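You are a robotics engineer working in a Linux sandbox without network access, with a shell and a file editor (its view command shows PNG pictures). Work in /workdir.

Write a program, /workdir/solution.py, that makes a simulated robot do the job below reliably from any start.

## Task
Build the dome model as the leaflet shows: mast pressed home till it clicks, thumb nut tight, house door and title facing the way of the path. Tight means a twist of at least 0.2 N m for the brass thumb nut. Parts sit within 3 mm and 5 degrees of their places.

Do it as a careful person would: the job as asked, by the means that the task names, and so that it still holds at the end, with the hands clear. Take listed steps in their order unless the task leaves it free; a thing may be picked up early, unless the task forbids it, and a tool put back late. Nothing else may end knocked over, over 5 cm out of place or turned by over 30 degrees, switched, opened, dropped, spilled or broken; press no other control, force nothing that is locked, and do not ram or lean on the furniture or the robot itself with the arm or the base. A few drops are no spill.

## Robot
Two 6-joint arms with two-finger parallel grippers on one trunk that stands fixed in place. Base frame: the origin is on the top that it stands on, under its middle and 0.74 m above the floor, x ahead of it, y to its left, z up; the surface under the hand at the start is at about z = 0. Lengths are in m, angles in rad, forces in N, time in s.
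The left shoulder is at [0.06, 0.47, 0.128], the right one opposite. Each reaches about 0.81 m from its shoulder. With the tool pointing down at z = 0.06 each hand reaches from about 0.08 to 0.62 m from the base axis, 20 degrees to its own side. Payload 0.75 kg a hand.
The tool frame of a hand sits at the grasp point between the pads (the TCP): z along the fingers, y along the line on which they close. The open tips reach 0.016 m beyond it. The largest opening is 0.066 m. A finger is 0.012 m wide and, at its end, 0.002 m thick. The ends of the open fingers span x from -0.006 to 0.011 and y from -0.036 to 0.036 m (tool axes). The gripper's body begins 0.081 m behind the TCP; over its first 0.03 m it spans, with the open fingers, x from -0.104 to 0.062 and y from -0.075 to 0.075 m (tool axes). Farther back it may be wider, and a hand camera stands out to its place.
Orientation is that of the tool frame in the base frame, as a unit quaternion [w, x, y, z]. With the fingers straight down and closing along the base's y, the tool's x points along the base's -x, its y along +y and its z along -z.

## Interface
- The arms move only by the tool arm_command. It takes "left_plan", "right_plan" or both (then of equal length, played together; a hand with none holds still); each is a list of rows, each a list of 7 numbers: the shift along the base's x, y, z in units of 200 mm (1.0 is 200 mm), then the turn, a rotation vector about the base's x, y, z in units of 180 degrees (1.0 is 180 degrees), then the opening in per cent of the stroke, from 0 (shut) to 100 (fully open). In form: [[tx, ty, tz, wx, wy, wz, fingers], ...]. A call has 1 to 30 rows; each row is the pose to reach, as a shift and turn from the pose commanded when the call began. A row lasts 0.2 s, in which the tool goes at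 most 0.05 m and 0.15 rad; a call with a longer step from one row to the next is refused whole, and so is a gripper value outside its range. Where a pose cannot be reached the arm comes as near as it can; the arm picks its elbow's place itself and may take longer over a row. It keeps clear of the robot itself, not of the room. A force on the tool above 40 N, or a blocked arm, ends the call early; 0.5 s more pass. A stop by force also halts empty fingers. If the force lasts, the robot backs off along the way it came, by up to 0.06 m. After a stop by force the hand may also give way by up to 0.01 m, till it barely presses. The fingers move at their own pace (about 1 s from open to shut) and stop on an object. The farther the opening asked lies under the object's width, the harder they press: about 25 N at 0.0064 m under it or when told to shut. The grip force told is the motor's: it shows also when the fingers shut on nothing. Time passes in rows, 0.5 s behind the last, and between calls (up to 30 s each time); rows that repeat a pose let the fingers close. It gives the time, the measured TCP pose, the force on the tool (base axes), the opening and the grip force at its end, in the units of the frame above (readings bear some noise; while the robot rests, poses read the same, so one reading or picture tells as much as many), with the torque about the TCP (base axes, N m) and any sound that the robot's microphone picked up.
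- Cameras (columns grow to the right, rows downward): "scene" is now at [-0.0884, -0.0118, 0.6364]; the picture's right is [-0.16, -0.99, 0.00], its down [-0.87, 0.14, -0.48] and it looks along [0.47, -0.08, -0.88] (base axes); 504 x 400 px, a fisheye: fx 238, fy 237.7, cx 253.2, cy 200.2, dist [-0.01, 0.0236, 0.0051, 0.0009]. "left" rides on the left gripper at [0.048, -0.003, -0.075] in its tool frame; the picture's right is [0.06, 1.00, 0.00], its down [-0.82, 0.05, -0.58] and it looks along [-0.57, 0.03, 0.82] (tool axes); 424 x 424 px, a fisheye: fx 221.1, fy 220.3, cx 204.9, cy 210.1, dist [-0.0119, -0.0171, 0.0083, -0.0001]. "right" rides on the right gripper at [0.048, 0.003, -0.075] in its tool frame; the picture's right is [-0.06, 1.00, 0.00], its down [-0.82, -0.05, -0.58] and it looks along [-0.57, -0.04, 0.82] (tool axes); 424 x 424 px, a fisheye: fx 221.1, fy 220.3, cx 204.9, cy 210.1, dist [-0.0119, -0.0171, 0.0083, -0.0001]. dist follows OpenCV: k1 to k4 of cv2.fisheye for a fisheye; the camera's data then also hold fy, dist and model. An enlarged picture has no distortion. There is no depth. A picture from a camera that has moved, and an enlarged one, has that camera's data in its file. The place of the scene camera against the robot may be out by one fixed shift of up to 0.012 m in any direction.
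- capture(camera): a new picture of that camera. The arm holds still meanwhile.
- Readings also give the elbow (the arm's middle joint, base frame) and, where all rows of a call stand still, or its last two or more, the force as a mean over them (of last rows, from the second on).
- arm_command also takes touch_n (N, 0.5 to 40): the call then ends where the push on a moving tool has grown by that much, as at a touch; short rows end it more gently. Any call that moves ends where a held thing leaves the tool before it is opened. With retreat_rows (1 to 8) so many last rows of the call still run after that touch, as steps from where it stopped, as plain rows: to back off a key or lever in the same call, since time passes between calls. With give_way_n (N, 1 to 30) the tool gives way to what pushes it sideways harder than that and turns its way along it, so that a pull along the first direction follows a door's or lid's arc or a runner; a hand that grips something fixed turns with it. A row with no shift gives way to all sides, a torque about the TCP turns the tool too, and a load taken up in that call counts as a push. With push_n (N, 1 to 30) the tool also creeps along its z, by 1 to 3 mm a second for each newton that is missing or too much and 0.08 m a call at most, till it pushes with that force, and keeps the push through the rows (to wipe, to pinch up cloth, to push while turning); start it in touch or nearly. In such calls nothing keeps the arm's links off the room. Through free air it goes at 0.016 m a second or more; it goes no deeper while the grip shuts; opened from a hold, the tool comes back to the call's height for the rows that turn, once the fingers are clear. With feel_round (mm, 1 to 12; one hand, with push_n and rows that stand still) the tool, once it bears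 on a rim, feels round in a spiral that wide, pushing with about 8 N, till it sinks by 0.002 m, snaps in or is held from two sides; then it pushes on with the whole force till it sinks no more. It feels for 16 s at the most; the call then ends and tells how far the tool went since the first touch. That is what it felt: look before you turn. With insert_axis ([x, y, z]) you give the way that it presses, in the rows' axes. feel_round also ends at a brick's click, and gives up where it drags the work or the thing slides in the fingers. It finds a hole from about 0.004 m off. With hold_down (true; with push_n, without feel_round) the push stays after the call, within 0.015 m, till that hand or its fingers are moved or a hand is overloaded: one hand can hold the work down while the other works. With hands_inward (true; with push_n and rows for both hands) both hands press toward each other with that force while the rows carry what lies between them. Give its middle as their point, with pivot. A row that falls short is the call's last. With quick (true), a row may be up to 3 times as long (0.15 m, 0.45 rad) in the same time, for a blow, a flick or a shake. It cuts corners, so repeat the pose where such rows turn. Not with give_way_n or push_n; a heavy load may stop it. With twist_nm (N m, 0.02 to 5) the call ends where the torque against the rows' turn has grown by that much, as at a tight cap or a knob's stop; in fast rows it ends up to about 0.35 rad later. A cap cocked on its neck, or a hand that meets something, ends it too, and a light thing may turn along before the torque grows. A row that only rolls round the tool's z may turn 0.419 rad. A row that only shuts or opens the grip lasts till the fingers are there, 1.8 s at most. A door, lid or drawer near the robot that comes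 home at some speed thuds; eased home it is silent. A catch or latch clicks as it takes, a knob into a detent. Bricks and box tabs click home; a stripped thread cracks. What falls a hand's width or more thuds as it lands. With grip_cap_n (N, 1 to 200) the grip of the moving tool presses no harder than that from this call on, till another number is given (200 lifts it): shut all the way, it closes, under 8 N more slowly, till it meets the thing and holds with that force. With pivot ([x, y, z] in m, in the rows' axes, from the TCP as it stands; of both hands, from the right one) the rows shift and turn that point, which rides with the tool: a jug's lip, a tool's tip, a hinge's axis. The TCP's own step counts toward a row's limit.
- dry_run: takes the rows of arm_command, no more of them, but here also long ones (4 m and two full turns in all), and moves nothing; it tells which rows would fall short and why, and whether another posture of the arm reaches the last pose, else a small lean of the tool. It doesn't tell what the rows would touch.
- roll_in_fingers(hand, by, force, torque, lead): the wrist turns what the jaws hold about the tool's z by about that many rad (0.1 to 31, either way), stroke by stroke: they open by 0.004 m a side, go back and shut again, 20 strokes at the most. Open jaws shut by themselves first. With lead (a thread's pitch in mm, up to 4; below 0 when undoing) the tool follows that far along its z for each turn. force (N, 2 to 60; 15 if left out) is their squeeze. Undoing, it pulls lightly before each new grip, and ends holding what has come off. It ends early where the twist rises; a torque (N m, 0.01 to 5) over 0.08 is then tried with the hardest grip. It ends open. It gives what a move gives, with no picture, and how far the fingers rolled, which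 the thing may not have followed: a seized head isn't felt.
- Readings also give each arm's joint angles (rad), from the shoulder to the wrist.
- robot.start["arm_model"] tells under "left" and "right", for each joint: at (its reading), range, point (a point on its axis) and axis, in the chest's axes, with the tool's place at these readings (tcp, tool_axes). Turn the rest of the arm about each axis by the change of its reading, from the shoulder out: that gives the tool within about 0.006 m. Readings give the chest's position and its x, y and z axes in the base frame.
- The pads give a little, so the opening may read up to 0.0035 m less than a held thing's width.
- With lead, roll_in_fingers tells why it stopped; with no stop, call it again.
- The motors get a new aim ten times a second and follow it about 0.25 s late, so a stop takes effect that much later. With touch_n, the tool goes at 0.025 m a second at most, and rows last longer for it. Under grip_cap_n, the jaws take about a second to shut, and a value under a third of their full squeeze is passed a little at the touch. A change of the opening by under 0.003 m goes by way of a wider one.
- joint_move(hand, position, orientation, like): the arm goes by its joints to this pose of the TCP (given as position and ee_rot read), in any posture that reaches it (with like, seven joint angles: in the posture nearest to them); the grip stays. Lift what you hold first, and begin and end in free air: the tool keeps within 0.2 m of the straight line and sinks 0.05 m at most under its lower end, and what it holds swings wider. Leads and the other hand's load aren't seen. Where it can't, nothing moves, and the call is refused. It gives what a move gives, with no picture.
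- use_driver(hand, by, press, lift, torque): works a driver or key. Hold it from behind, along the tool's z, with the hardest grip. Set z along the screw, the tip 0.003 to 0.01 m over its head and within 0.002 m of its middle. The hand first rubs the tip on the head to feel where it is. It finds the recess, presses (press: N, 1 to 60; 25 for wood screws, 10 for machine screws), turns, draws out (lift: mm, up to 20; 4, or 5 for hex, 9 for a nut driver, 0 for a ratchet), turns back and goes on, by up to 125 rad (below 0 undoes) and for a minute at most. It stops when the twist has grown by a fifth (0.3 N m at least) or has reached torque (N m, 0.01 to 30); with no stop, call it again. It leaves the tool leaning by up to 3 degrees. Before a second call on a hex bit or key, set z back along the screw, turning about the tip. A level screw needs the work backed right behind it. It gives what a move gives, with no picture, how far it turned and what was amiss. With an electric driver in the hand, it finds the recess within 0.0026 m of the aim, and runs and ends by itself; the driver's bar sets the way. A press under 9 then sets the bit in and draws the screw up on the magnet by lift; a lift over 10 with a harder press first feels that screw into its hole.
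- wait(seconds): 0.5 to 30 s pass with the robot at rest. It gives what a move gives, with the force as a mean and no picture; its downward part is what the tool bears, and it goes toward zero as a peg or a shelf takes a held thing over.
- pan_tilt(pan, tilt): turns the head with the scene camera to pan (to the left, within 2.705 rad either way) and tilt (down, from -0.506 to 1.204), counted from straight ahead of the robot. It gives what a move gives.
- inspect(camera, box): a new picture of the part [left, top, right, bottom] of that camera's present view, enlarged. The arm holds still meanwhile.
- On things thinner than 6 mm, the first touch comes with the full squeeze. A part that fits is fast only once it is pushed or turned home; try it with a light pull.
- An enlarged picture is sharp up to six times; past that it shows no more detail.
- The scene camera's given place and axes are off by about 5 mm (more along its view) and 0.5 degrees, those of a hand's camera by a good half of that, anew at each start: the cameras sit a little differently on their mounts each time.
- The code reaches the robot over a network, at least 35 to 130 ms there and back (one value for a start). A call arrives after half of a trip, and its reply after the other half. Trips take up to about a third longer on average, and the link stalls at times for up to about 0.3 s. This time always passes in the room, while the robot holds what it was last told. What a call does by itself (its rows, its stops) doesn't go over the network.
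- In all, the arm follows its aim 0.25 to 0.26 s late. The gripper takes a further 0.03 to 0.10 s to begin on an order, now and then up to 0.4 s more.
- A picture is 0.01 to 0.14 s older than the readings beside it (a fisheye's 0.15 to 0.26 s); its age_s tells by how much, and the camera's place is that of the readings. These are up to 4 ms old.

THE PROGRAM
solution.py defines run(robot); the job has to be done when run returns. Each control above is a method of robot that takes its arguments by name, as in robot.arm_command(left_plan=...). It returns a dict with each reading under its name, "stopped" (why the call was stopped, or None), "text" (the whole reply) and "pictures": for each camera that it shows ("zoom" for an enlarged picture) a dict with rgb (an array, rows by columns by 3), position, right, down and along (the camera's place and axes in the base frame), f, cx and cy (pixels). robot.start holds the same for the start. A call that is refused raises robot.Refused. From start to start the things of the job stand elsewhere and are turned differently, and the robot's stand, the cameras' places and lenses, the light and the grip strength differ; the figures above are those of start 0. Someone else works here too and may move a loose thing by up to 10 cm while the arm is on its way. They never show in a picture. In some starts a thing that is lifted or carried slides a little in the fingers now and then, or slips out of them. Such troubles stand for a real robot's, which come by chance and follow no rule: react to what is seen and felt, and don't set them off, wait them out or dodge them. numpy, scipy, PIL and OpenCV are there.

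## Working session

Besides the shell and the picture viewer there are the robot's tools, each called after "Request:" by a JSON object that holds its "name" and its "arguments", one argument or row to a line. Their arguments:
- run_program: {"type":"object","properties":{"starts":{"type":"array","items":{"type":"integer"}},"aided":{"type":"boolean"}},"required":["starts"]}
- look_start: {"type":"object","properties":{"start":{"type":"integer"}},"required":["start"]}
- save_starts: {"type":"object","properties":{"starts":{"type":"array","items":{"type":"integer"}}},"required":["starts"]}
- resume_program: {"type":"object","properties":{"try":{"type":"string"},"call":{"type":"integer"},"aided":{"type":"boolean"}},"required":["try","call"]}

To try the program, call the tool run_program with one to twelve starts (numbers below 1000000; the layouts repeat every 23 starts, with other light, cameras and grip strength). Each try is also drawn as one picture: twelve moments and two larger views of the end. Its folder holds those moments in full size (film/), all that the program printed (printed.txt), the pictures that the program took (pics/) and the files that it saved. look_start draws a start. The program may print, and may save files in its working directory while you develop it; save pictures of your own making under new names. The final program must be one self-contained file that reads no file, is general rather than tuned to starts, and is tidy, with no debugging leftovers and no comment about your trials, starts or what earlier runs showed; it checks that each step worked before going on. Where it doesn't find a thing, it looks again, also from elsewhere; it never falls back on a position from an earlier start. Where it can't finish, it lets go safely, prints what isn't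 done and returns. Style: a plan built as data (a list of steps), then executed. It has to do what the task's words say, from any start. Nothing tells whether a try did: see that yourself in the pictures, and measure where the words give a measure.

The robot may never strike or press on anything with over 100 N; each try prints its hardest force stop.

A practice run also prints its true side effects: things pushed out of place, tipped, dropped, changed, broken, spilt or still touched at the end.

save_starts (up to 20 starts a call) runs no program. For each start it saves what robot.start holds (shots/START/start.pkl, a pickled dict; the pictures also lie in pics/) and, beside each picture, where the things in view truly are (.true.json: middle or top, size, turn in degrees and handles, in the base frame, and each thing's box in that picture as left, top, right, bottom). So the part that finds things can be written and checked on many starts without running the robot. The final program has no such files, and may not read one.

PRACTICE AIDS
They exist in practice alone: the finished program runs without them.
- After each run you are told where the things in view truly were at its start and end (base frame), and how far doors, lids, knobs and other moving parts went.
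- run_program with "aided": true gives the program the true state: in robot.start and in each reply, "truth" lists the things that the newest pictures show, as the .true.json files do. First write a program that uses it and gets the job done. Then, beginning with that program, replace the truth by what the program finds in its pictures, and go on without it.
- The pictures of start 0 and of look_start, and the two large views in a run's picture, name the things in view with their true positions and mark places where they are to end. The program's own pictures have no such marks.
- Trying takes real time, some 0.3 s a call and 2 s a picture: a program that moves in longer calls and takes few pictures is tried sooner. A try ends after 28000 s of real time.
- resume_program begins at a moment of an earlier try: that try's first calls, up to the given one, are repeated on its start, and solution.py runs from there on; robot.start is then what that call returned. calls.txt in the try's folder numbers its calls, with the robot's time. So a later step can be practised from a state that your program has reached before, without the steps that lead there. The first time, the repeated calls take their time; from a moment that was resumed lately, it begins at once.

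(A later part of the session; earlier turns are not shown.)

Request:
{"name": "run_program", "arguments": {
  "starts": [27,28,29,40,30,31,43,46,57,59,61,64],
  "aided": true
}}

```text
start 27: the program ran to its end; ended at 2094 s after 3612 calls; force stops 0; side effects: none; picture: runs/030_start27/film.png
truly, at the start (base frame, m): site board middle [0.325, 0.059, 0.018], turned 9.0 degrees; plywood rib middle [0.178, 0.311, 0.074], turned -91.0 degrees; plywood rib middle [0.212, 0.31, 0.074], turned -91.0 degrees; plywood rib middle [0.246, 0.309, 0.074], turned -91.0 degrees; plywood rib middle [0.28, 0.309, 0.074], turned -91.0 degrees; plywood rib middle [0.314, 0.308, 0.074], turned -91.0 degrees; plywood rib middle [0.348, 0.307, 0.074], turned -91.0 degrees; plywood rib middle [0.382, 0.306, 0.074], turned -91.0 degrees; plywood rib middle [0.416, 0.306, 0.074], turned -91.0 degrees; green model tree middle [0.52, 0.447, 0.038], turned -168.0 degrees; green model tree middle [0.528, 0.286, 0.038], turned -110.0 degrees; red model tree middle [0.345, 0.548, 0.038], turned 68.0 degrees; title plate middle [0.212, 0.425, 0.026], turned -89.0 degrees; model house middle [0.184, -0.262, 0.023], turned 173.0 degrees; crown hub middle [0.216, -0.445, 0.009], turned -85.0 degrees; clamp disc middle [0.095, -0.153, 0.004], turned -61.0 degrees
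truly, at the end (base frame, m): site board middle [0.324, 0.06, 0.018], turned 9.0 degrees; plywood rib middle [0.356, 0.006, 0.085], turned -59.0 degrees; plywood rib middle [0.385, 0.045, 0.085], turned -14.0 degrees; plywood rib middle [0.309, -0.001, 0.085], turned -104.0 degrees; plywood rib middle [0.378, 0.092, 0.085], turned 31.0 degrees; plywood rib middle [0.27, 0.027, 0.085], turned -149.0 degrees; plywood rib middle [0.339, 0.121, 0.085], turned 76.0 degrees; plywood rib middle [0.263, 0.075, 0.085], turned 166.0 degrees; plywood rib middle [0.291, 0.114, 0.085], turned 121.0 degrees; green model tree middle [0.432, 0.189, 0.058], turned 138.0 degrees; green model tree middle [0.182, 0.15, 0.058], turned -141.0 degrees; red model tree middle [0.217, -0.069, 0.058], turned 18.0 degrees; title plate middle [0.448, -0.042, 0.037], turned 9.0 degrees; model house middle [0.331, 0.011, 0.043], turned 9.0 degrees; crown hub middle [0.324, 0.06, 0.142], turned -172.0 degrees; clamp disc middle [0.324, 0.06, 0.155], turned -135.0 degrees
The dome model is built.

start 28: the program ran to its end; ended at 943 s after 907 calls; force stops 0; side effects: none; picture: runs/030_start28/film.png
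truly, at the start (base frame, m): site board middle [0.321, 0.022, 0.018], turned -1.0 degrees; plywood rib middle [0.249, 0.252, 0.074], turned -85.0 degrees; plywood rib middle [0.283, 0.255, 0.074], turned -85.0 degrees; plywood rib middle [0.317, 0.258, 0.074], turned -85.0 degrees; plywood rib middle [0.351, 0.261, 0.074], turned -85.0 degrees; plywood rib middle [0.384, 0.264, 0.074], turned -85.0 degrees; plywood rib middle [0.418, 0.267, 0.074], turned -85.0 degrees; plywood rib middle [0.452, 0.271, 0.074], turned -85.0 degrees; plywood rib middle [0.486, 0.274, 0.074], turned -85.0 degrees; green model tree middle [0.552, 0.329, 0.038], turned -159.0 degrees; green model tree middle [0.155, 0.278, 0.038], turned -154.0 degrees; red model tree middle [0.411, 0.445, 0.038], turned 147.0 degrees; title plate middle [0.25, 0.385, 0.026], turned -90.0 degrees; model house middle [0.1, -0.138, 0.023], turned -67.0 degrees; crown hub middle [0.163, -0.307, 0.009], turned 18.0 degrees; clamp disc middle [0.273, -0.166, 0.004], turned 179.0 degrees
truly, at the end (base frame, m): site board middle [0.321, 0.022, 0.018], turned -1.0 degrees; plywood rib middle [0.249, 0.252, 0.074], turned -85.0 degrees; plywood rib middle [0.283, 0.255, 0.074], turned -85.0 degrees; plywood rib middle [0.317, 0.258, 0.074], turned -85.0 degrees; plywood rib middle [0.351, 0.261, 0.074], turned -85.0 degrees; plywood rib middle [0.384, 0.264, 0.074], turned -85.0 degrees; plywood rib middle [0.418, 0.267, 0.074], turned -85.0 degrees; plywood rib middle [0.452, 0.271, 0.074], turned -85.0 degrees; plywood rib middle [0.486, 0.274, 0.074], turned -85.0 degrees; green model tree middle [0.552, 0.329, 0.038], turned -159.0 degrees; green model tree middle [0.155, 0.278, 0.038], turned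 -154.0 degrees; red model tree middle [0.411, 0.445, 0.038], turned 147.0 degrees; title plate middle [0.25, 0.385, 0.026], turned -90.0 degrees; model house middle [0.32, -0.027, 0.043], turned -1.0 degrees; crown hub middle [0.106, -0.007, 0.009], turned -46.0 degrees; clamp disc middle [0.273, -0.166, 0.004], turned 179.0 degrees
Stopped: the hub does not go in. Not done: hub, rib 1, rib 2, rib 3, rib 4, rib 5, rib 6, rib 7, rib 8, disc, nut, ring, red tree, green tree 1, green tree 2, title.

start 29: the program ran to its end; ended at 1883 s after 1775 calls; force stops 0; side effects: none; picture: runs/030_start29/film.png
truly, at the start (base frame, m): site board middle [0.35, 0.016, 0.018], turned -84.0 degrees; plywood rib middle [0.179, 0.272, 0.074], turned -93.0 degrees; plywood rib middle [0.213, 0.27, 0.074], turned -93.0 degrees; plywood rib middle [0.247, 0.268, 0.074], turned -93.0 degrees; plywood rib middle [0.281, 0.266, 0.074], turned -93.0 degrees; plywood rib middle [0.315, 0.264, 0.074], turned -93.0 degrees; plywood rib middle [0.349, 0.263, 0.074], turned -93.0 degrees; plywood rib middle [0.383, 0.261, 0.074], turned -93.0 degrees; plywood rib middle [0.417, 0.259, 0.074], turned -93.0 degrees; green model tree middle [0.161, 0.377, 0.038], turned -63.0 degrees; green model tree middle [0.25, 0.468, 0.038], turned 177.0 degrees; red model tree middle [0.326, 0.517, 0.038], turned 25.0 degrees; title plate middle [0.255, 0.38, 0.026], turned -89.0 degrees; model house middle [0.183, -0.348, 0.023], turned -139.0 degrees; crown hub middle [0.11, -0.232, 0.009], turned -28.0 degrees; clamp disc middle [0.242, -0.228, 0.004], turned -46.0 degrees
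truly, at the end (base frame, m): site board middle [0.33, 0.037, 0.018], turned -85.0 degrees; plywood rib middle [0.359, -0.019, 0.085], turned -63.0 degrees; plywood rib middle [0.39, 0.017, 0.085], turned -18.0 degrees; plywood rib middle [0.311, -0.023, 0.085], turned -108.0 degrees; plywood rib middle [0.386, 0.066, 0.085], turned 27.0 degrees; plywood rib middle [0.274, 0.008, 0.085], turned -152.0 degrees; plywood rib middle [0.349, 0.097, 0.085], turned 72.0 degrees; plywood rib middle [0.27, 0.056, 0.085], turned 162.0 degrees; plywood rib middle [0.301, 0.092, 0.085], turned 117.0 degrees; green model tree middle [0.43, 0.171, 0.058], turned -35.0 degrees; green model tree middle [0.452, -0.079, 0.058], turned 4.0 degrees; red model tree middle [0.209, 0.152, 0.058], turned -35.0 degrees; title plate middle [0.22, -0.08, 0.037], turned -85.0 degrees; model house middle [0.28, 0.032, 0.043], turned -85.0 degrees; crown hub middle [0.33, 0.037, 0.142], turned -175.0 degrees; clamp disc middle [0.33, 0.037, 0.155], turned -5.0 degrees
The dome model is built.

start 40: the program ran to its end; ended at 1617 s after 1433 calls; force stops 0; side effects: none; picture: runs/030_start40/film.png
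truly, at the start (base frame, m): site board middle [0.262, 0.024, 0.018], turned -3.0 degrees; plywood rib middle [0.227, 0.273, 0.074], turned -90.0 degrees; plywood rib middle [0.261, 0.273, 0.074], turned -90.0 degrees; plywood rib middle [0.295, 0.273, 0.074], turned -90.0 degrees; plywood rib middle [0.329, 0.273, 0.074], turned -90.0 degrees; plywood rib middle [0.363, 0.273, 0.074], turned -90.0 degrees; plywood rib middle [0.397, 0.272, 0.074], turned -90.0 degrees; plywood rib middle [0.431, 0.272, 0.074], turned -90.0 degrees; plywood rib middle [0.465, 0.272, 0.074], turned -90.0 degrees; green model tree middle [0.338, 0.48, 0.038], turned 94.0 degrees; green model tree middle [0.56, 0.313, 0.038], turned -44.0 degrees; red model tree middle [0.462, 0.156, 0.038], turned -113.0 degrees; title plate middle [0.237, 0.426, 0.026], turned -89.0 degrees; model house middle [0.348, -0.348, 0.023], turned -158.0 degrees; crown hub middle [0.477, -0.126, 0.009], turned 85.0 degrees; clamp disc middle [0.11, -0.257, 0.004], turned -48.0 degrees
truly, at the end (base frame, m): site board middle [0.256, 0.03, 0.018], turned -5.0 degrees; plywood rib middle [0.275, -0.03, 0.085], turned -73.0 degrees; plywood rib middle [0.312, 0.0, 0.085], turned -28.0 degrees; plywood rib middle [0.227, -0.026, 0.085], turned -118.0 degrees; plywood rib middle [0.317, 0.048, 0.085], turned 16.0 degrees; plywood rib middle [0.196, 0.011, 0.085], turned -163.0 degrees; plywood rib middle [0.286, 0.086, 0.085], turned 61.0 degrees; plywood rib middle [0.201, 0.059, 0.085], turned 152.0 degrees; plywood rib middle [0.238, 0.09, 0.085], turned 107.0 degrees; green model tree middle [0.14, 0.151, 0.058], turned 5.0 degrees; green model tree middle [0.391, 0.129, 0.058], turned -75.0 degrees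; red model tree middle [0.121, -0.07, 0.058], turned 165.0 degrees; title plate middle [0.354, -0.098, 0.037], turned -5.0 degrees; model house middle [0.252, -0.019, 0.043], turned -5.0 degrees; crown hub middle [0.257, 0.03, 0.142], turned 172.0 degrees; clamp disc middle [0.256, 0.03, 0.155], turned -39.0 degrees
The dome model is built.

start 30: the program ran to its end; ended at 1646 s after 1453 calls; force stops 0; side effects: none; picture: runs/030_start30/film.png
truly, at the start (base frame, m): site board middle [0.268, 0.003, 0.018], turned -90.0 degrees; plywood rib middle [0.233, 0.263, 0.074], turned -95.0 degrees; plywood rib middle [0.267, 0.261, 0.074], turned -95.0 degrees; plywood rib middle [0.301, 0.258, 0.074], turned -95.0 degrees; plywood rib middle [0.335, 0.255, 0.074], turned -95.0 degrees; plywood rib middle [0.368, 0.252, 0.074], turned -95.0 degrees; plywood rib middle [0.402, 0.249, 0.074], turned -95.0 degrees; plywood rib middle [0.436, 0.247, 0.074], turned -95.0 degrees; plywood rib middle [0.47, 0.244, 0.074], turned -95.0 degrees; green model tree middle [0.043, 0.081, 0.038], turned 60.0 degrees; green model tree middle [0.312, 0.492, 0.038], turned 105.0 degrees; red model tree middle [0.555, 0.414, 0.038], turned 129.0 degrees; title plate middle [0.243, 0.378, 0.026], turned -87.0 degrees; model house middle [0.476, -0.023, 0.023], turned 7.0 degrees; crown hub middle [0.243, -0.525, 0.009], turned -64.0 degrees; clamp disc middle [0.225, -0.263, 0.004], turned 151.0 degrees
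truly, at the end (base frame, m): site board middle [0.264, 0.007, 0.018], turned -91.0 degrees; plywood rib middle [0.288, -0.052, 0.085], turned -68.0 degrees; plywood rib middle [0.322, -0.018, 0.085], turned -23.0 degrees; plywood rib middle [0.24, -0.051, 0.085], turned -113.0 degrees; plywood rib middle [0.323, 0.03, 0.085], turned 22.0 degrees; plywood rib middle [0.206, -0.017, 0.085], turned -158.0 degrees; plywood rib middle [0.289, 0.065, 0.085], turned 67.0 degrees; plywood rib middle [0.206, 0.032, 0.085], turned 157.0 degrees; plywood rib middle [0.241, 0.065, 0.085], turned 112.0 degrees; green model tree middle [0.374, -0.121, 0.058], turned -81.0 degrees; green model tree middle [0.377, 0.131, 0.058], turned 40.0 degrees; red model tree middle [0.155, 0.134, 0.058], turned 80.0 degrees; title plate middle [0.143, -0.099, 0.037], turned -91.0 degrees; model house middle [0.215, 0.008, 0.043], turned -91.0 degrees; crown hub middle [0.265, 0.007, 0.142], turned -90.0 degrees; clamp disc middle [0.264, 0.007, 0.155], turned 150.0 degrees
The dome model is built.

start 31: the program ran to its end; ended at 2030 s after 1690 calls; force stops 0; side effects: none; picture: runs/030_start31/film.png
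truly, at the start (base frame, m): site board middle [0.234, 0.056, 0.018], turned -96.0 degrees; plywood rib middle [0.188, 0.297, 0.074], turned -87.0 degrees; plywood rib middle [0.222, 0.298, 0.074], turned -87.0 degrees; plywood rib middle [0.256, 0.3, 0.074], turned -87.0 degrees; plywood rib middle [0.29, 0.301, 0.074], turned -87.0 degrees; plywood rib middle [0.323, 0.303, 0.074], turned -87.0 degrees; plywood rib middle [0.358, 0.304, 0.074], turned -87.0 degrees; plywood rib middle [0.392, 0.306, 0.074], turned -87.0 degrees; plywood rib middle [0.426, 0.307, 0.074], turned -87.0 degrees; green model tree middle [0.323, 0.298, 0.047], turned 90.0 degrees; green model tree middle [0.388, 0.518, 0.038], turned 67.0 degrees; red model tree middle [0.356, 0.46, 0.047], turned 110.0 degrees; title plate middle [0.2, 0.435, 0.026], turned -90.0 degrees; model house middle [0.444, 0.033, 0.023], turned 118.0 degrees; crown hub middle [0.129, -0.17, 0.009], turned -165.0 degrees; clamp disc middle [0.142, -0.261, 0.004], turned -34.0 degrees
truly, at the end (base frame, m): site board middle [0.233, 0.057, 0.018], turned -96.0 degrees; plywood rib middle [0.251, -0.003, 0.085], turned -74.0 degrees; plywood rib middle [0.288, 0.027, 0.085], turned -29.0 degrees; plywood rib middle [0.203, 0.002, 0.085], turned -119.0 degrees; plywood rib middle [0.293, 0.075, 0.085], turned 16.0 degrees; plywood rib middle [0.172, 0.039, 0.085], turned -164.0 degrees; plywood rib middle [0.263, 0.112, 0.085], turned 61.0 degrees; plywood rib middle [0.177, 0.087, 0.085], turned 151.0 degrees; plywood rib middle [0.215, 0.117, 0.085], turned 106.0 degrees; green model tree middle [0.356, 0.17, 0.058], turned -166.0 degrees; green model tree middle [0.329, -0.081, 0.058], turned -86.0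 degrees; red model tree middle [0.136, 0.195, 0.058], turned 34.0 degrees; title plate middle [0.102, -0.037, 0.037], turned -96.0 degrees; model house middle [0.183, 0.062, 0.043], turned -96.0 degrees; crown hub middle [0.233, 0.057, 0.142], turned -95.0 degrees; clamp disc middle [0.232, 0.058, 0.155], turned -75.0 degrees
The dome model is built.

start 43: the program ran to its end; ended at 1843 s after 1559 calls; force stops 0; side effects: none; picture: runs/030_start43/film.png
truly, at the start (base frame, m): site board middle [0.345, -0.049, 0.018], turned -88.0 degrees; plywood rib middle [0.239, 0.195, 0.074], turned -89.0 degrees; plywood rib middle [0.273, 0.195, 0.074], turned -89.0 degrees; plywood rib middle [0.307, 0.196, 0.074], turned -89.0 degrees; plywood rib middle [0.341, 0.197, 0.074], turned -89.0 degrees; plywood rib middle [0.375, 0.198, 0.074], turned -89.0 degrees; plywood rib middle [0.408, 0.198, 0.074], turned -89.0 degrees; plywood rib middle [0.442, 0.199, 0.074], turned -89.0 degrees; plywood rib middle [0.476, 0.2, 0.074], turned -89.0 degrees; green model tree middle [0.382, 0.425, 0.038], turned -5.0 degrees; green model tree middle [0.166, 0.227, 0.038], turned -9.0 degrees; red model tree middle [0.209, 0.351, 0.038], turned 22.0 degrees; title plate middle [0.297, 0.328, 0.026], turned -95.0 degrees; model house middle [0.237, -0.266, 0.023], turned -56.0 degrees; crown hub middle [0.241, -0.514, 0.009], turned 157.0 degrees; clamp disc middle [0.331, -0.571, 0.004], turned -120.0 degrees
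truly, at the end (base frame, m): site board middle [0.342, -0.054, 0.018], turned -88.0 degrees; plywood rib middle [0.369, -0.111, 0.085], turned -66.0 degrees; plywood rib middle [0.401, -0.076, 0.085], turned -21.0 degrees; plywood rib middle [0.32, -0.113, 0.085], turned -111.0 degrees; plywood rib middle [0.4, -0.028, 0.085], turned 24.0 degrees; plywood rib middle [0.285, -0.08, 0.085], turned -156.0 degrees; plywood rib middle [0.364, 0.005, 0.085], turned 69.0 degrees; plywood rib middle [0.283, -0.032, 0.085], turned 159.0 degrees; plywood rib middle [0.316, 0.003, 0.085], turned 114.0 degrees; green model tree middle [0.45, 0.075, 0.058], turned -40.0 degrees; green model tree middle [0.458, -0.176, 0.058], turned -39.0 degrees; red model tree middle [0.228, 0.068, 0.058], turned 2.0 degrees; title plate middle [0.226, -0.165, 0.037], turned -88.0 degrees; model house middle [0.292, -0.055, 0.043], turned -88.0 degrees; crown hub middle [0.342, -0.054, 0.142], turned -176.0 degrees; clamp disc middle [0.342, -0.053, 0.155], turned -71.0 degrees
The dome model is built.

start 46: the program ran to its end; ended at 1842 s after 1641 calls; force stops 0; side effects: none; picture: runs/030_start46/film.png
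truly, at the start (base frame, m): site board middle [0.285, -0.021, 0.018], turned -173.0 degrees; plywood rib middle [0.159, 0.22, 0.074], turned -92.0 degrees; plywood rib middle [0.193, 0.219, 0.074], turned -92.0 degrees; plywood rib middle [0.227, 0.218, 0.074], turned -92.0 degrees; plywood rib middle [0.261, 0.217, 0.074], turned -92.0 degrees; plywood rib middle [0.295, 0.216, 0.074], turned -92.0 degrees; plywood rib middle [0.329, 0.214, 0.074], turned -92.0 degrees; plywood rib middle [0.363, 0.213, 0.074], turned -92.0 degrees; plywood rib middle [0.397, 0.212, 0.074], turned -92.0 degrees; green model tree middle [0.232, 0.434, 0.038], turned 17.0 degrees; green model tree middle [0.061, 0.242, 0.038], turned 51.0 degrees; red model tree middle [0.486, 0.427, 0.038], turned 133.0 degrees; title plate middle [0.2, 0.335, 0.026], turned -90.0 degrees; model house middle [0.263, -0.48, 0.023], turned -171.0 degrees; crown hub middle [0.112, -0.226, 0.009], turned 94.0 degrees; clamp disc middle [0.215, -0.22, 0.004], turned -76.0 degrees
truly, at the end (base frame, m): site board middle [0.28, -0.027, 0.018], turned -176.0 degrees; plywood rib middle [0.309, -0.083, 0.085], turned -63.0 degrees; plywood rib middle [0.26, -0.086, 0.085], turned -108.0 degrees; plywood rib middle [0.34, -0.046, 0.085], turned -18.0 degrees; plywood rib middle [0.224, -0.055, 0.085], turned -153.0 degrees; plywood rib middle [0.336, 0.002, 0.085], turned 27.0 degrees; plywood rib middle [0.22, -0.007, 0.085], turned 162.0 degrees; plywood rib middle [0.3, 0.033, 0.085], turned 72.0 degrees; plywood rib middle [0.252, 0.029, 0.085], turned 117.0 degrees; green model tree middle [0.162, -0.147, 0.058], turned 154.0 degrees; green model tree middle [0.414, -0.128, 0.058], turned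 -126.0 degrees; red model tree middle [0.398, 0.094, 0.058], turned 74.0 degrees; title plate middle [0.164, 0.085, 0.037], turned -176.0 degrees; model house middle [0.276, 0.023, 0.043], turned -176.0 degrees; crown hub middle [0.28, -0.027, 0.142], turned 4.0 degrees; clamp disc middle [0.28, -0.026, 0.155], turned -72.0 degrees
The dome model is built.

start 57: the program ran to its end; ended at 1665 s after 1460 calls; force stops 0; side effects: none; picture: runs/030_start57/film.png
truly, at the start (base frame, m): site board middle [0.32, -0.076, 0.018], turned 176.0 degrees; plywood rib middle [0.245, 0.163, 0.074], turned -80.0 degrees; plywood rib middle [0.278, 0.169, 0.074], turned -80.0 degrees; plywood rib middle [0.312, 0.175, 0.074], turned -80.0 degrees; plywood rib middle [0.345, 0.181, 0.074], turned -80.0 degrees; plywood rib middle [0.379, 0.187, 0.074], turned -80.0 degrees; plywood rib middle [0.412, 0.193, 0.074], turned -80.0 degrees; plywood rib middle [0.446, 0.198, 0.074], turned -80.0 degrees; plywood rib middle [0.479, 0.204, 0.074], turned -80.0 degrees; green model tree middle [0.209, 0.342, 0.038], turned 44.0 degrees; green model tree middle [0.301, 0.421, 0.038], turned 85.0 degrees; red model tree middle [0.531, 0.398, 0.038], turned 46.0 degrees; title plate middle [0.298, 0.317, 0.026], turned -89.0 degrees; model house middle [0.299, -0.344, 0.023], turned -92.0 degrees; crown hub middle [0.335, -0.533, 0.009], turned 45.0 degrees; clamp disc middle [0.258, -0.421, 0.004], turned -107.0 degrees
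truly, at the end (base frame, m): site board middle [0.309, -0.099, 0.018], turned 174.0 degrees; plywood rib middle [0.327, -0.16, 0.085], turned -74.0 degrees; plywood rib middle [0.364, -0.13, 0.085], turned -29.0 degrees; plywood rib middle [0.279, -0.155, 0.085], turned -119.0 degrees; plywood rib middle [0.369, -0.082, 0.085], turned 16.0 degrees; plywood rib middle [0.248, -0.117, 0.085], turned -164.0 degrees; plywood rib middle [0.339, -0.044, 0.085], turned 61.0 degrees; plywood rib middle [0.254, -0.069, 0.085], turned 151.0 degrees; plywood rib middle [0.291, -0.039, 0.085], turned 106.0 degrees; green model tree middle [0.422, -0.224, 0.058], turned -96.0 degrees; green model tree middle [0.172, -0.196, 0.058], turned -16.0 degrees; red model tree middle [0.447, -0.004, 0.058], turned -16.0 degrees; title plate middle [0.216, 0.031, 0.037], turned 174.0 degrees; model house middle [0.314, -0.05, 0.043], turned 173.0 degrees; crown hub middle [0.309, -0.099, 0.142], turned 174.0 degrees; clamp disc middle [0.309, -0.099, 0.155], turned -77.0 degrees
The dome model is built.

start 59: the program ran to its end; ended at 1823 s after 1588 calls; force stops 0; side effects: none; picture: runs/030_start59/film.png
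truly, at the start (base frame, m): site board middle [0.297, -0.057, 0.018], turned -90.0 degrees; plywood rib middle [0.275, 0.221, 0.074], turned -95.0 degrees; plywood rib middle [0.309, 0.218, 0.074], turned -95.0 degrees; plywood rib middle [0.342, 0.215, 0.074], turned -95.0 degrees; plywood rib middle [0.376, 0.212, 0.074], turned -95.0 degrees; plywood rib middle [0.41, 0.208, 0.074], turned -95.0 degrees; plywood rib middle [0.444, 0.205, 0.074], turned -95.0 degrees; plywood rib middle [0.478, 0.202, 0.074], turned -95.0 degrees; plywood rib middle [0.512, 0.199, 0.074], turned -95.0 degrees; green model tree middle [0.163, 0.148, 0.038], turned 95.0 degrees; green model tree middle [0.147, 0.31, 0.038], turned 119.0 degrees; red model tree middle [0.492, 0.411, 0.038], turned -18.0 degrees; title plate middle [0.255, 0.336, 0.026], turned -91.0 degrees; model house middle [0.201, -0.48, 0.023], turned -31.0 degrees; crown hub middle [0.138, -0.269, 0.009], turned 114.0 degrees; clamp disc middle [0.279, -0.425, 0.004], turned -167.0 degrees
truly, at the end (base frame, m): site board middle [0.295, -0.059, 0.018], turned -90.0 degrees; plywood rib middle [0.319, -0.118, 0.085], turned -67.0 degrees; plywood rib middle [0.353, -0.084, 0.085], turned -22.0 degrees; plywood rib middle [0.271, -0.118, 0.085], turned -113.0 degrees; plywood rib middle [0.353, -0.036, 0.085], turned 22.0 degrees; plywood rib middle [0.237, -0.083, 0.085], turned -158.0 degrees; plywood rib middle [0.32, -0.002, 0.085], turned 67.0 degrees; plywood rib middle [0.237, -0.035, 0.085], turned 157.0 degrees; plywood rib middle [0.272, -0.001, 0.085], turned 112.0 degrees; green model tree middle [0.406, -0.186, 0.058], turned 41.0 degrees; green model tree middle [0.406, 0.065, 0.058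], turned -161.0 degrees; red model tree middle [0.185, 0.066, 0.058], turned -80.0 degrees; title plate middle [0.174, -0.166, 0.037], turned -90.0 degrees; model house middle [0.245, -0.059, 0.043], turned -90.0 degrees; crown hub middle [0.295, -0.06, 0.142], turned 180.0 degrees; clamp disc middle [0.294, -0.06, 0.155], turned -68.0 degrees
The dome model is built.

start 61: the program ran to its end; ended at 1736 s after 1598 calls; force stops 0; side effects: none; picture: runs/030_start61/film.png
truly, at the start (base frame, m): site board middle [0.239, 0.015, 0.018], turned -93.0 degrees; plywood rib middle [0.177, 0.259, 0.074], turned -92.0 degrees; plywood rib middle [0.211, 0.258, 0.074], turned -92.0 degrees; plywood rib middle [0.245, 0.257, 0.074], turned -92.0 degrees; plywood rib middle [0.279, 0.256, 0.074], turned -92.0 degrees; plywood rib middle [0.313, 0.254, 0.074], turned -92.0 degrees; plywood rib middle [0.347, 0.253, 0.074], turned -92.0 degrees; plywood rib middle [0.381, 0.252, 0.074], turned -92.0 degrees; plywood rib middle [0.414, 0.251, 0.074], turned -92.0 degrees; green model tree middle [0.443, 0.372, 0.047], turned 49.0 degrees; green model tree middle [0.454, 0.04, 0.038], turned 54.0 degrees; red model tree middle [0.245, 0.521, 0.038], turned -70.0 degrees; title plate middle [0.267, 0.387, 0.026], turned -86.0 degrees; model house middle [0.337, -0.425, 0.023], turned 37.0 degrees; crown hub middle [0.239, -0.357, 0.009], turned -8.0 degrees; clamp disc middle [0.213, -0.23, 0.004], turned 7.0 degrees
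truly, at the end (base frame, m): site board middle [0.239, -0.006, 0.018], turned -96.0 degrees; plywood rib middle [0.258, -0.066, 0.085], turned -73.0 degrees; plywood rib middle [0.295, -0.036, 0.085], turned -28.0 degrees; plywood rib middle [0.21, -0.062, 0.085], turned -118.0 degrees; plywood rib middle [0.3, 0.012, 0.085], turned 17.0 degrees; plywood rib middle [0.179, -0.025, 0.085], turned -163.0 degrees; plywood rib middle [0.269, 0.049, 0.085], turned 62.0 degrees; plywood rib middle [0.184, 0.024, 0.085], turned 152.0 degrees; plywood rib middle [0.221, 0.054, 0.085], turned 107.0 degrees; green model tree middle [0.362, 0.109, 0.058], turned 34.0 degrees; green model tree middle [0.338, -0.141, 0.058], turned 75.0 degrees; red model tree middle [0.14, 0.13, 0.058], turned -166.0 degrees; title plate middle [0.109, -0.102, 0.037], turned -96.0 degrees; model house middle [0.19, -0.001, 0.043], turned -95.0 degrees; crown hub middle [0.239, -0.006, 0.142], turned 84.0 degrees; clamp disc middle [0.239, -0.007, 0.155], turned -40.0 degrees
The dome model is built.

start 64: the program ran to its end; ended at 1929 s after 1759 calls; force stops 0; side effects: none; picture: runs/030_start64/film.png
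truly, at the start (base frame, m): site board middle [0.299, -0.001, 0.018], turned -90.0 degrees; plywood rib middle [0.208, 0.276, 0.074], turned -100.0 degrees; plywood rib middle [0.241, 0.27, 0.074], turned -100.0 degrees; plywood rib middle [0.275, 0.264, 0.074], turned -100.0 degrees; plywood rib middle [0.308, 0.258, 0.074], turned -100.0 degrees; plywood rib middle [0.342, 0.252, 0.074], turned -100.0 degrees; plywood rib middle [0.375, 0.245, 0.074], turned -100.0 degrees; plywood rib middle [0.408, 0.239, 0.074], turned -100.0 degrees; plywood rib middle [0.442, 0.233, 0.074], turned -100.0 degrees; green model tree middle [0.542, 0.302, 0.038], turned -74.0 degrees; green model tree middle [0.443, 0.457, 0.038], turned 92.0 degrees; red model tree middle [0.541, 0.437, 0.038], turned -4.0 degrees; title plate middle [0.241, 0.386, 0.026], turned -90.0 degrees; model house middle [0.211, -0.369, 0.023], turned -174.0 degrees; crown hub middle [0.491, -0.074, 0.009], turned 180.0 degrees; clamp disc middle [0.116, -0.229, 0.004], turned -140.0 degrees
truly, at the end (base frame, m): site board middle [0.28, 0.019, 0.018], turned -93.0 degrees; plywood rib middle [0.302, -0.04, 0.085], turned -70.0 degrees; plywood rib middle [0.337, -0.008, 0.085], turned -26.0 degrees; plywood rib middle [0.254, -0.038, 0.085], turned -115.0 degrees; plywood rib middle [0.34, 0.04, 0.085], turned 19.0 degrees; plywood rib middle [0.221, -0.002, 0.085], turned -160.0 degrees; plywood rib middle [0.307, 0.076, 0.085], turned 65.0 degrees; plywood rib middle [0.223, 0.046, 0.085], turned 155.0 degrees; plywood rib middle [0.259, 0.078, 0.085], turned 110.0 degrees; green model tree middle [0.398, 0.138, 0.058], turned -83.0 degrees; green model tree middle [0.385, -0.112, 0.058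], turned 77.0 degrees; red model tree middle [0.176, 0.15, 0.058], turned -83.0 degrees; title plate middle [0.155, -0.083, 0.037], turned -93.0 degrees; model house middle [0.231, 0.021, 0.043], turned -93.0 degrees; crown hub middle [0.28, 0.019, 0.142], turned -92.0 degrees; clamp disc middle [0.28, 0.019, 0.155], turned -135.0 degrees
The dome model is built.
```

```bash
cd /workdir/dev && cat bd.py tr.py && for s in 27 28 29 40 30 31 43 46 57 59 61 64; do echo "== $s"; grep -h -E "TROUBLE|real " ../runs/030_start$s/trace.txt | cut -c1-150; done
```

```text
import pickle,sys,glob,re,numpy as np
for a in sys.argv[1:]:
    r,s=a.split(':'); d=glob.glob(f'/workdir/runs/{int(r):03d}_start{s}')[0]; fits=pickle.load(open(d+'/log.pkl','rb'))[1]; last={}; out=a
    for f in fits:
        for n in ('board','rack','holder'):
            if n in f['poses']:
                T=f['poses'][n]; v=np.array([T[0,3]*1000,T[1,3]*1000,np.degrees(np.arctan2(T[1,0],T[0,0]))*3])
                if n in last: dv=v-last[n]; dv[2]=(dv[2]+540)%1080-540
                if n not in last or np.abs(dv).max()>4:
                    if n in last: out+=f" {max(f['ns'])}:{n[0]}({f['wanted'][0]}){dv[0]:.0f},{dv[1]:.0f},{dv[2]/3:.1f}"
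                    last[n]=v
    print(out)
"""tr.py RUN[:START] [from_call [to_call]] [-v]: condensed trace"""
import sys,re,glob
v='-v' in sys.argv; a=[x for x in sys.argv[1:] if x!='-v']; r,_,s=a[0].partition(':')
lo=int(a[1]) if len(a)>1 else 0; hi=int(a[2]) if len(a)>2 else 1e9
import numpy as np
def nums(x): return np.array(re.findall(r'-?\d+\.?\d*',x),float)
for d in sorted(glob.glob(f'/workdir/runs/{int(r):03d}_start{s or "*"}')):
  print('==',d.split('/')[-1]); n=0; out=''
  for l in open(d+'/trace.txt'):
    m=re.match(r'\[(\d+) (\d+)s\] +(.*)',l); t=m.group(3) if m else l.strip(); n=int(m.group(1)) if m else n
    if not lo<=n<=hi: continue
    t=re.sub(r' +',' ',t).replace('[ ','['); w=t.split(' ')[0]
    if v: print(n,t[:230]); continue
    if w in('line','creep'):
        x=nums(re.search(r'\[(.*?)\]',t).group(1)).reshape(-1,3); e=np.linalg.norm(x,axis=1).max()
        if w=='line': out+=f' L{e:.1f}'+'T'*t.endswith('T'); cr=[]
        else: cr.append((float(t.split()[1]),e)); out=re.sub(r' C\S*$','',out)+f' C{cr[0][0]:.0f}>{cr[-1][0]:.1f}/{max(c[1] for c in cr):.1f}'
    elif w=='fit':
        sup=[float(x) for x in re.findall(r':(\d\.\d+)',t)]
        if 'MISSED' in t or min(sup[:1])<0.6: out+=f' F{n}'+('!' if 'MISSED' in t else '')+f'({sup[0]:.2f})'
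    elif w=='find':
        if n>40 or float(t.split()[-1].split('/')[0])<0.6: out+=' {'+t.split('[')[0][5:]+t.split()[-1]+'}'
    elif w=='plan':
        p=re.findall(r"\((\d+), '(.)', \d+, (\d+)\)",t)
        if 'shut' not in out or 'check' in out or 'TROUBLE' in out: print(out); out=f'{n} '+t.split('[')[0][5:]+''.join(f'{b}{c}'+(f'@{a_} ' if i%2 and a_!='1' else '') for i,(a_,b,c) in enumerate(p))
    elif w=='shut': out+=' shut'+t.split()[-2]
    elif w=='near': pass
    elif w=='nut': x=nums(t); out+=f' N{x[2]:.1f}(h{np.hypot(*x[4:6]):.1f},{x[6]:.0f})'
    elif w=='wring': x=nums(t); out+=f' W{x[0]:.2f}:'+(','.join(f'{v:.0f}' for v in x[-9:]) if x[1:].max()>8 else f'{x[1:].max():.0f}')
    elif w in('lowered','check'):
        x=nums(re.findall(r'\[([^\[\]]*)\]',t)[-1]); out+=f' {w[:5]}({np.hypot(*x[:2]):.1f},z{x[2]:.1f},{np.linalg.norm(x[3:]):.1f}d)'
    elif w=='leg':
        x=nums(t); out+=f' G{np.linalg.norm(x[:3]):.0f}'*int(np.linalg.norm(x[:3])>20)
    else: out+=f' |{n} '+t[:200].replace('>> arm_command ','')
  print(out)
== 27
[32 80s] TROUBLE the house faces the other way
[269 326s] TROUBLE the hub does not go in
[1578 1635s] TROUBLE no grasp takes the title to its place
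[3612 2094s] real 3125 cpu 324
== 28
[39 88s] TROUBLE the house faces the other way
[254 303s] TROUBLE the hub does not go in
[340 381s] TROUBLE the hub does not go in
[478 513s] TROUBLE the hub does not go in
[626 669s] TROUBLE the hub does not go in
[711 750s] TROUBLE the hub does not go in
[795 829s] TROUBLE the hub does not go in
[881 913s] TROUBLE the hub does not go in
[907 943s] real 1482 cpu 111
== 29
[38 82s] TROUBLE the house faces the other way
[740 820s] TROUBLE no grasp takes the nut to its place
[1424 1499s] TROUBLE the green tree 1 is not where it was
[1775 1883s] real 2703 cpu 191
== 40
[804 927s] TROUBLE no clear way for the right arm
[1433 1617s] real 2286 cpu 150
== 30
[1453 1646s] real 2301 cpu 145
== 31
[1345 1603s] TROUBLE no grasp takes the green tree 2 to its place
[1353 1603s] TROUBLE no grasp takes the green tree 2 to its place
[1361 1603s] TROUBLE no grasp takes the green tree 2 to its place
[1369 1603s] TROUBLE no grasp takes the green tree 2 to its place
[1690 2030s] real 2762 cpu 232
== 43
[34 83s] TROUBLE the house faces the other way
[1194 1435s] TROUBLE the right arm was stopped: stopped in row 1 (right hand): the held thing left the tool; the commanded pose is now the measured on
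[1559 1843s] real 2488 cpu 148
== 46
[36 90s] TROUBLE the house faces the other way
[1641 1842s] real 2606 cpu 153
== 57
[1061 1219s] TROUBLE the right arm was stopped: stopped in row 5 (right hand): the held thing left the tool; the commanded pose is now the measured on
[1460 1665s] real 2385 cpu 157
== 59
[1364 1583s] TROUBLE the left arm was stopped: stopped in row 8 (left hand): the held thing left the tool; the commanded pose is now the measured one
[1588 1823s] real 2468 cpu 156
== 61
[1204 1330s] TROUBLE the right arm was stopped: stopped in row 5 (right hand): the held thing left the tool; the commanded pose is now the measured on
[1598 1736s] real 2508 cpu 146
== 64
[44 88s] TROUBLE the house faces the other way
[757 871s] TROUBLE no grasp takes the nut to its place
[809 924s] TROUBLE no grasp takes the nut to its place
[865 974s] TROUBLE no grasp takes the nut to its place
[1759 1929s] real 2681 cpu 192
```

```bash
cd /workdir/dev && python tr.py 30:28 | cut -c1-700; python tr.py 30:27 150 400 | cut -c1-600;  python bd.py 30:27 30:28 30:29 30:40 30:30 30:31 30:43 30:46 30:57 30:59 30:61 30:64
```

```text
== 030_start28
 {green tree 2 0.49/0.14} {green tree 2 0.43/0.14}
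33 house 0.09 r0r0 |39 TROUBLE the house faces the other way
56 house 0.03 r0r0 L0.9 L1.7 L0.4 C18>0.6/1.4 shut43.0 L1.7 L2.1 L1.7 L2.1 L3.5 L2.8 L0.9 C11>-0.0/1.5 lower(0.7,z-0.0,0.2d) check(0.6,z0.0,0.3d)
111 mast 0.07 l0l0 L2.0 L1.1 C20>-0.1/1.2 shut12.9 L0.2T L1.9 L2.5 L2.4 L1.0 C14>2.6/0.5 |153 heard: snap C14>0.7/0.5 lower(0.4,z0.6,0.9d) check(0.1,z-0.0,0.1d)
167 hub 0.71 r20r20 L2.1 L2.4 L0.8 C18>-0.2/1.1 shut54.9 L2.6 L4.5 L0.7 C41>16.4/0.7 lower(0.3,z16.2,0.7d) L1.6 L4.3 L0.8 L0.6 C39>16.6/1.3 lower(1.6,z16.5,0.6d) L1.5 L5.3 L0.4 C32>16.7/0.4 lower(0.5,z16.3,0.9d) |254 TROUBLE the hub does not go in
268 hub 0.14 r35r20 L2.4 L6.7 L0.6 C33>16.2/0.7 lower(0.3,z16.1,0.7d) L1.3 L3.2 L0.9 L1.1 L0.2 C45>16.4/1.4 lower(0.1,z16.1,1.0d) L1.6 L2.8 L0.8 L0.8 C48>16.8/1.4 lower(1.1,z16.6,0.7d) |340 TROUBLE the hub does not go in
357 hub 4.21 r35r20@2 r20r20 L0.6 L1.0 C6>-0.0/1.5 lower(1.4,z0.1,0.5d) check(0.9,z0.7,0.1d)
388 hub 0.56 r20r20 L1.5 L0.9 C21>-0.2/1.4 shut54.6 L0.4 L4.4 L1.0 L0.4 C38>16.3/1.4 lower(0.2,z16.3,1.0d) L2.2 L3.8 L1.6 L0.4 C39>16.1/0.9 lower(0.2,z16.1,0.8d) L2.2T L1.4 L0.8 L0.9 L0.6 C38>16.1/0.9 lower(0.3,z16.1,1.1d) |478 TROUBLE the hub does not go in
498 hub 4.0 r36r20@3 l10l10 L1.5 L3.5 L1.0 C3>-0.1/1.2 lower(1.0,z0.1,0.9d) check(1.0,z0.2,1.0d)
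528 hub 0.45 l10l10 L0.8 L3.0 L1.1 C16>0.3/0.5 shut54.9 L1.4 L6.2T L1.2 L1.8 L1.2 L0.4 C38>16.8/1.3 lower(1.3,z16.8,0.7d) L2.0 L7.4 L1.6 L1.1 L1.8 L1.5 L1.5 L0.2 C40>16.6/0.7 lower(0.5,z16.4,0.5d) L1.2 L4.2 L1.7T L1.2 L0.5 C40>17.1/2.1 lower(1.7,z16.8,1.0d) |626 TROUBLE the hub does not go in
639 hub 0.15 l35l9 L3.1 L5.6T L1.1 L1.0 L0.4 C42>16.5/1.2 lower(0.2,z16.5,1.1d) L1.7 L1.0 L1.8 L1.0 L0.9 C44>16.6/1.8 lower(1.1,z16.7,0.4d) L1.1 L3.4 L0.4 C34>16.8/0.8 lower(0.8,z16.7,0.7d) |711 TROUBLE the hub does not go in
726 hub 0.15 l35l7 L3.1 L5.8 L2.4 L0.8 C38>16.0/0.8 lower(0.1,z16.3,0.9d) L0.3 L4.4 L0.4 C35>16.6/1.6 lower(0.9,z16.7,0.4d) L2.7 L4.6 L1.3 L0.8 C40>16.9/1.1 lower(0.9,z16.7,0.5d) |795 TROUBLE the hub does not go in
811 hub 0.15 l35l6 L3.1 L6.3 L1.1 L0.8 C45>16.7/2.0 lower(1.8,z16.7,0.5d) L1.8 L5.5 L0.2 C34>16.6/1.3 lower(0.1,z16.4,0.3d) L2.1 L1.2 L1.7 L1.6 L0.6 C40>17.0/1.2 lower(0.9,z16.8,0.1d) |881 TROUBLE the hub does not go in
882 hub 0.35 l6l6 L0.8 L0.6 C5>0.2/1.1 lower(0.6,z-0.1,0.7d) |907 real 1482 cpu 111
== 030_start27
30:27 3469:h(board)33,-1,0.2
30:28
30:29 813:b(board)-17,18,-0.2 1424:b(green tree 1)-2,5,-0.7
30:40 416:r(rib 4)-4,2,-0.1 667:r(rib 8)-4,4,1.5 1055:b(nut)-5,6,-1.3
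30:30
30:31 663:r(rib 8)-4,2,0.2
30:43 1155:b(nut)-3,-4,-0.6
30:46 1155:b(nut)-3,-3,-1.6 1232:r(nut)-4,1,1.0
30:57 1026:b(nut)-1,-5,-0.8 1068:b(board)-8,-5,-0.3 1069:b(rack)8,5,0.3 1072:b(leaflet)-10,-18,-0.8
30:59
30:61 1020:b(nut)-2,-4,-0.2 1130:b(nut)-1,-6,-0.7 1212:b(board)3,-12,-1.8
30:64 857:b(board)-0,-4,-0.2 909:b(board)-12,15,-0.4 1259:b(nut)-5,6,-1.1Traceback (most recent call last):
  File "/workdir/dev/tr.py", line 17, in <module>
    else: cr.append((float(t.split()[1]),e)); out=re.sub(r' C\S*$','',out)+f' C{cr[0][0]:.0f}>{cr[-1][0]:.1f}/{max(c[1] for c in cr):.1f}'
          ^^
NameError: name 'cr' is not defined. Did you mean: 'r'?
```

```bash
cd /workdir/dev && cat sh.py cr.py | head -70; python tr.py 30:28 160 200 -v | grep -E "fit|plan" | cut -c1-220; grep -h "find hub" ../runs/030_start28/trace.txt ../runs/030_start27/trace.txt
```

```text
"""sh.py RUN[:START] SIZE n n fN ...   n: picture of call n; fN: all views of the fit logged at call N with overlay"""
from kit import *
def rundir(a):
    r,_,s=a.partition(':'); return glob.glob(f'/workdir/runs/{int(r):03d}_start{s or "*"}')[0]
@functools.cache
def logof(d): return pickle.load(open(d+'/log.pkl','rb'))
@functools.cache
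def picfiles(d):
    fs=sorted((f for f in glob.glob(d+'/pics/*.png') if int(os.path.basename(f).split('_')[0])),key=lambda f:int(os.path.basename(f).split('_')[0]))
    ns=[x[0] for x in logof(d)[0] if x[1] in('capture','inspect')]; return dict(zip(ns[::-1],fs[::-1]))
def pic(d,n):
    f=picfiles(d)[n]; p=json.load(open(f[:-4]+'.json')); p['rgb']=np.array(Image.open(f).convert('RGB')); return {k:np.array(v) if isinstance(v,list) else v for k,v in p.items()}
class Fake:
    def __init__(s,st): s.start=st
def restore(d,f):
    b=Builder(Fake(pickle.load(open(d+'/start.pkl','rb'))))
    for n,T in f['poses'].items(): b.things[n].parent=None; b.things[n].T=T; b.things[n].known=True
    for a,(T,gap,err,q) in zip(b.rig.arms,f['hands']):
        a.hand.T=T; a.gap=gap; a.errors=err; a.q=q
        for s,x in a.fingers.items(): x.T=shift(0,s*gap/2)
    return b,[View(pic(d,n),Body('e',None,E)) for n,E in zip(f['ns'],f['eyes'])]
if __name__=='__main__':
    d=rundir(sys.argv[1]); size=int(sys.argv[2]); ims=[]
    for a in sys.argv[3:]:
        if a[0]=='f':
            n,_,k=a[1:].partition('.'); f=[f for f in logof(d)[1] if int(n) in f['ns']][-1]; b,vs=restore(d,f)
            for i,v in enumerate(vs):
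                if not k or str(i) in k: ims.append(overlay(v,[b.things[w] for w in f['wanted']],[x for x in b.rig.scene() if not(x.shape is PALM and norm(x.at-v.eye.at)<.1)]))
        else: ims.append(pic(d,int(a))['rgb'])
    mont(ims,'/workdir/v/a.png',max(1,min(1800//size,4)),size)
"""cr.py RUN:START SIZE n:x0,y0,x1,y1 (fractions %) ...; on = with overlay"""
from sh import *
d=rundir(sys.argv[1]); size=int(sys.argv[2]); ims=[]
for a in sys.argv[3:]:
    n,_,box=a.partition(':'); ov=n[0]=='o'; n=int(n.lstrip('o')); im=pic(d,n)['rgb']; h,w=im.shape[:2]
    x0,y0,x1,y1=[float(x)/100 for x in box.split(',')] if box else (0,0,1,1)
    x0,x1,y0,y1=int(x0*w),int(x1*w),int(y0*h),int(y1*h)
    im=im[y0:y1,x0:x1]; im=(255*(im/255.)**0.7).astype(np.uint8)
    im=cv2.resize(im,(size,size),interpolation=cv2.INTER_CUBIC)
    if ov:
        f=[f for f in logof(d)[1] if n in f['ns']][-1]; b,vs=restore(d,f); v=vs[f['ns'].index(n)]
        o=Outline(v,[b.things[w] for w in f['wanted']],[x for x in b.rig.scene() if not(x.shape is PALM and norm(x.at-v.eye.at)<.1)])
        if len(o.owner):
            _,px,ac=o.place(); off,mer=o.search(px,ac,4); hit=(mer*np.exp(-.5*(off/1.2)**2)).max(1)>.06
            for p,k in zip(px,hit): cv2.circle(im,tuple(int(x*8) for x in (p+.5-(x0,y0))*size/(x1-x0,y1-y0)-.5),10,(0,255,255) if k else (255,0,255),-1,cv2.LINE_AA,3)
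    ims.append(im)
mont(ims,'/workdir/v/a.png',max(1,min(1600//size,4)),size)
163 fit [161, 162, 163] mast:0.85 board:0.93 rack:0.80 | left hand[-0.1 0.1 0.3 0. 0.3 -0. ] right hand[0.2 -0. -0.2 -0. -0. -0. ] mast[-0. -0. -0. 0.1 -0. 0. ] board[0.2 0.1 0. -0. -0. -0. ]
167 plan hub 0.71 [(0, 'r', 83, 20), (1, 'r', 83, 20)]
174 fit [172, 173, 174] hub:0.88 | left hand[-0.2 -0.2 0.1 0.2 -0.1 0.1] right hand[-0.1 -0.2 0.3 0. 0. 0. ] hub[0.2 0.1 0.5 -0.4 0. 0.1]
178 fit [176, 177, 178] hub:0.87 | left hand[-0. 0. 0. -0. -0. -0.] right hand[0.3 -0.1 0. 0. -0. -0. ] hub[0. 0.1 0.2 0.2 0. -0.1]
189 plan hub 0.14 [(0, 'r', 152, 20), (1, 'r', 152, 20)]
195 fit [193, 194, 195] hub:0.73 mast:0.77 board:0.91 rack:0.86 | left hand[0.4 -0.4 0.1 0.1 0.1 -0.1] right hand[-0.6 -0. -0.1 -0.1 -0.1 0. ] hub[-0.1 -0.3 -0.2 -0.2 0.7 -0.5] mast[0. -0. 0. 0. -0. -0.] board[-0.3 -0.1 
199 fit [197, 198, 199] hub:0.78 mast:0.79 board:0.92 rack:0.89 | left hand[-0.2 -0.2 0.1 -0. -0. 0. ] right hand[-0. -0.2 -0. 0. -0. 0. ] hub[0. 0.2 0.2 -0. 0. 0. ] mast[0. 0. -0. -0. -0. -0.] board[0.1 0.1 0. 0. -0. 0.
[20 14s] find hub [ 156.2 -298.8    9.2] 63 [-0. -0.  1.] 0.82/0.79
[18 12s] find hub [ 234.2 -445.2    9.2] 6 [ 0. -0.  1.] 0.88/0.71
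```

```bash
cd /workdir/dev && python cr.py 30:28 390 20 o20 176 o176 177 o177 197 o197
```

```text
Traceback (most recent call last):
  File "/workdir/dev/cr.py", line 11, in <module>
    f=[f for f in logof(d)[1] if n in f['ns']][-1]; b,vs=restore(d,f); v=vs[f['ns'].index(n)]
      ~~~~~~~~~~~~~~~~~~~~~~~~~~~~~~~~~~~~~~~~^^^^
IndexError: list index out of range
```

```bash
cd /workdir/dev && python cr.py 30:28 390 20 176:30,30,70,70 o176:30,30,70,70 177 o177 178 198 o198
```

```text
(no output)
```

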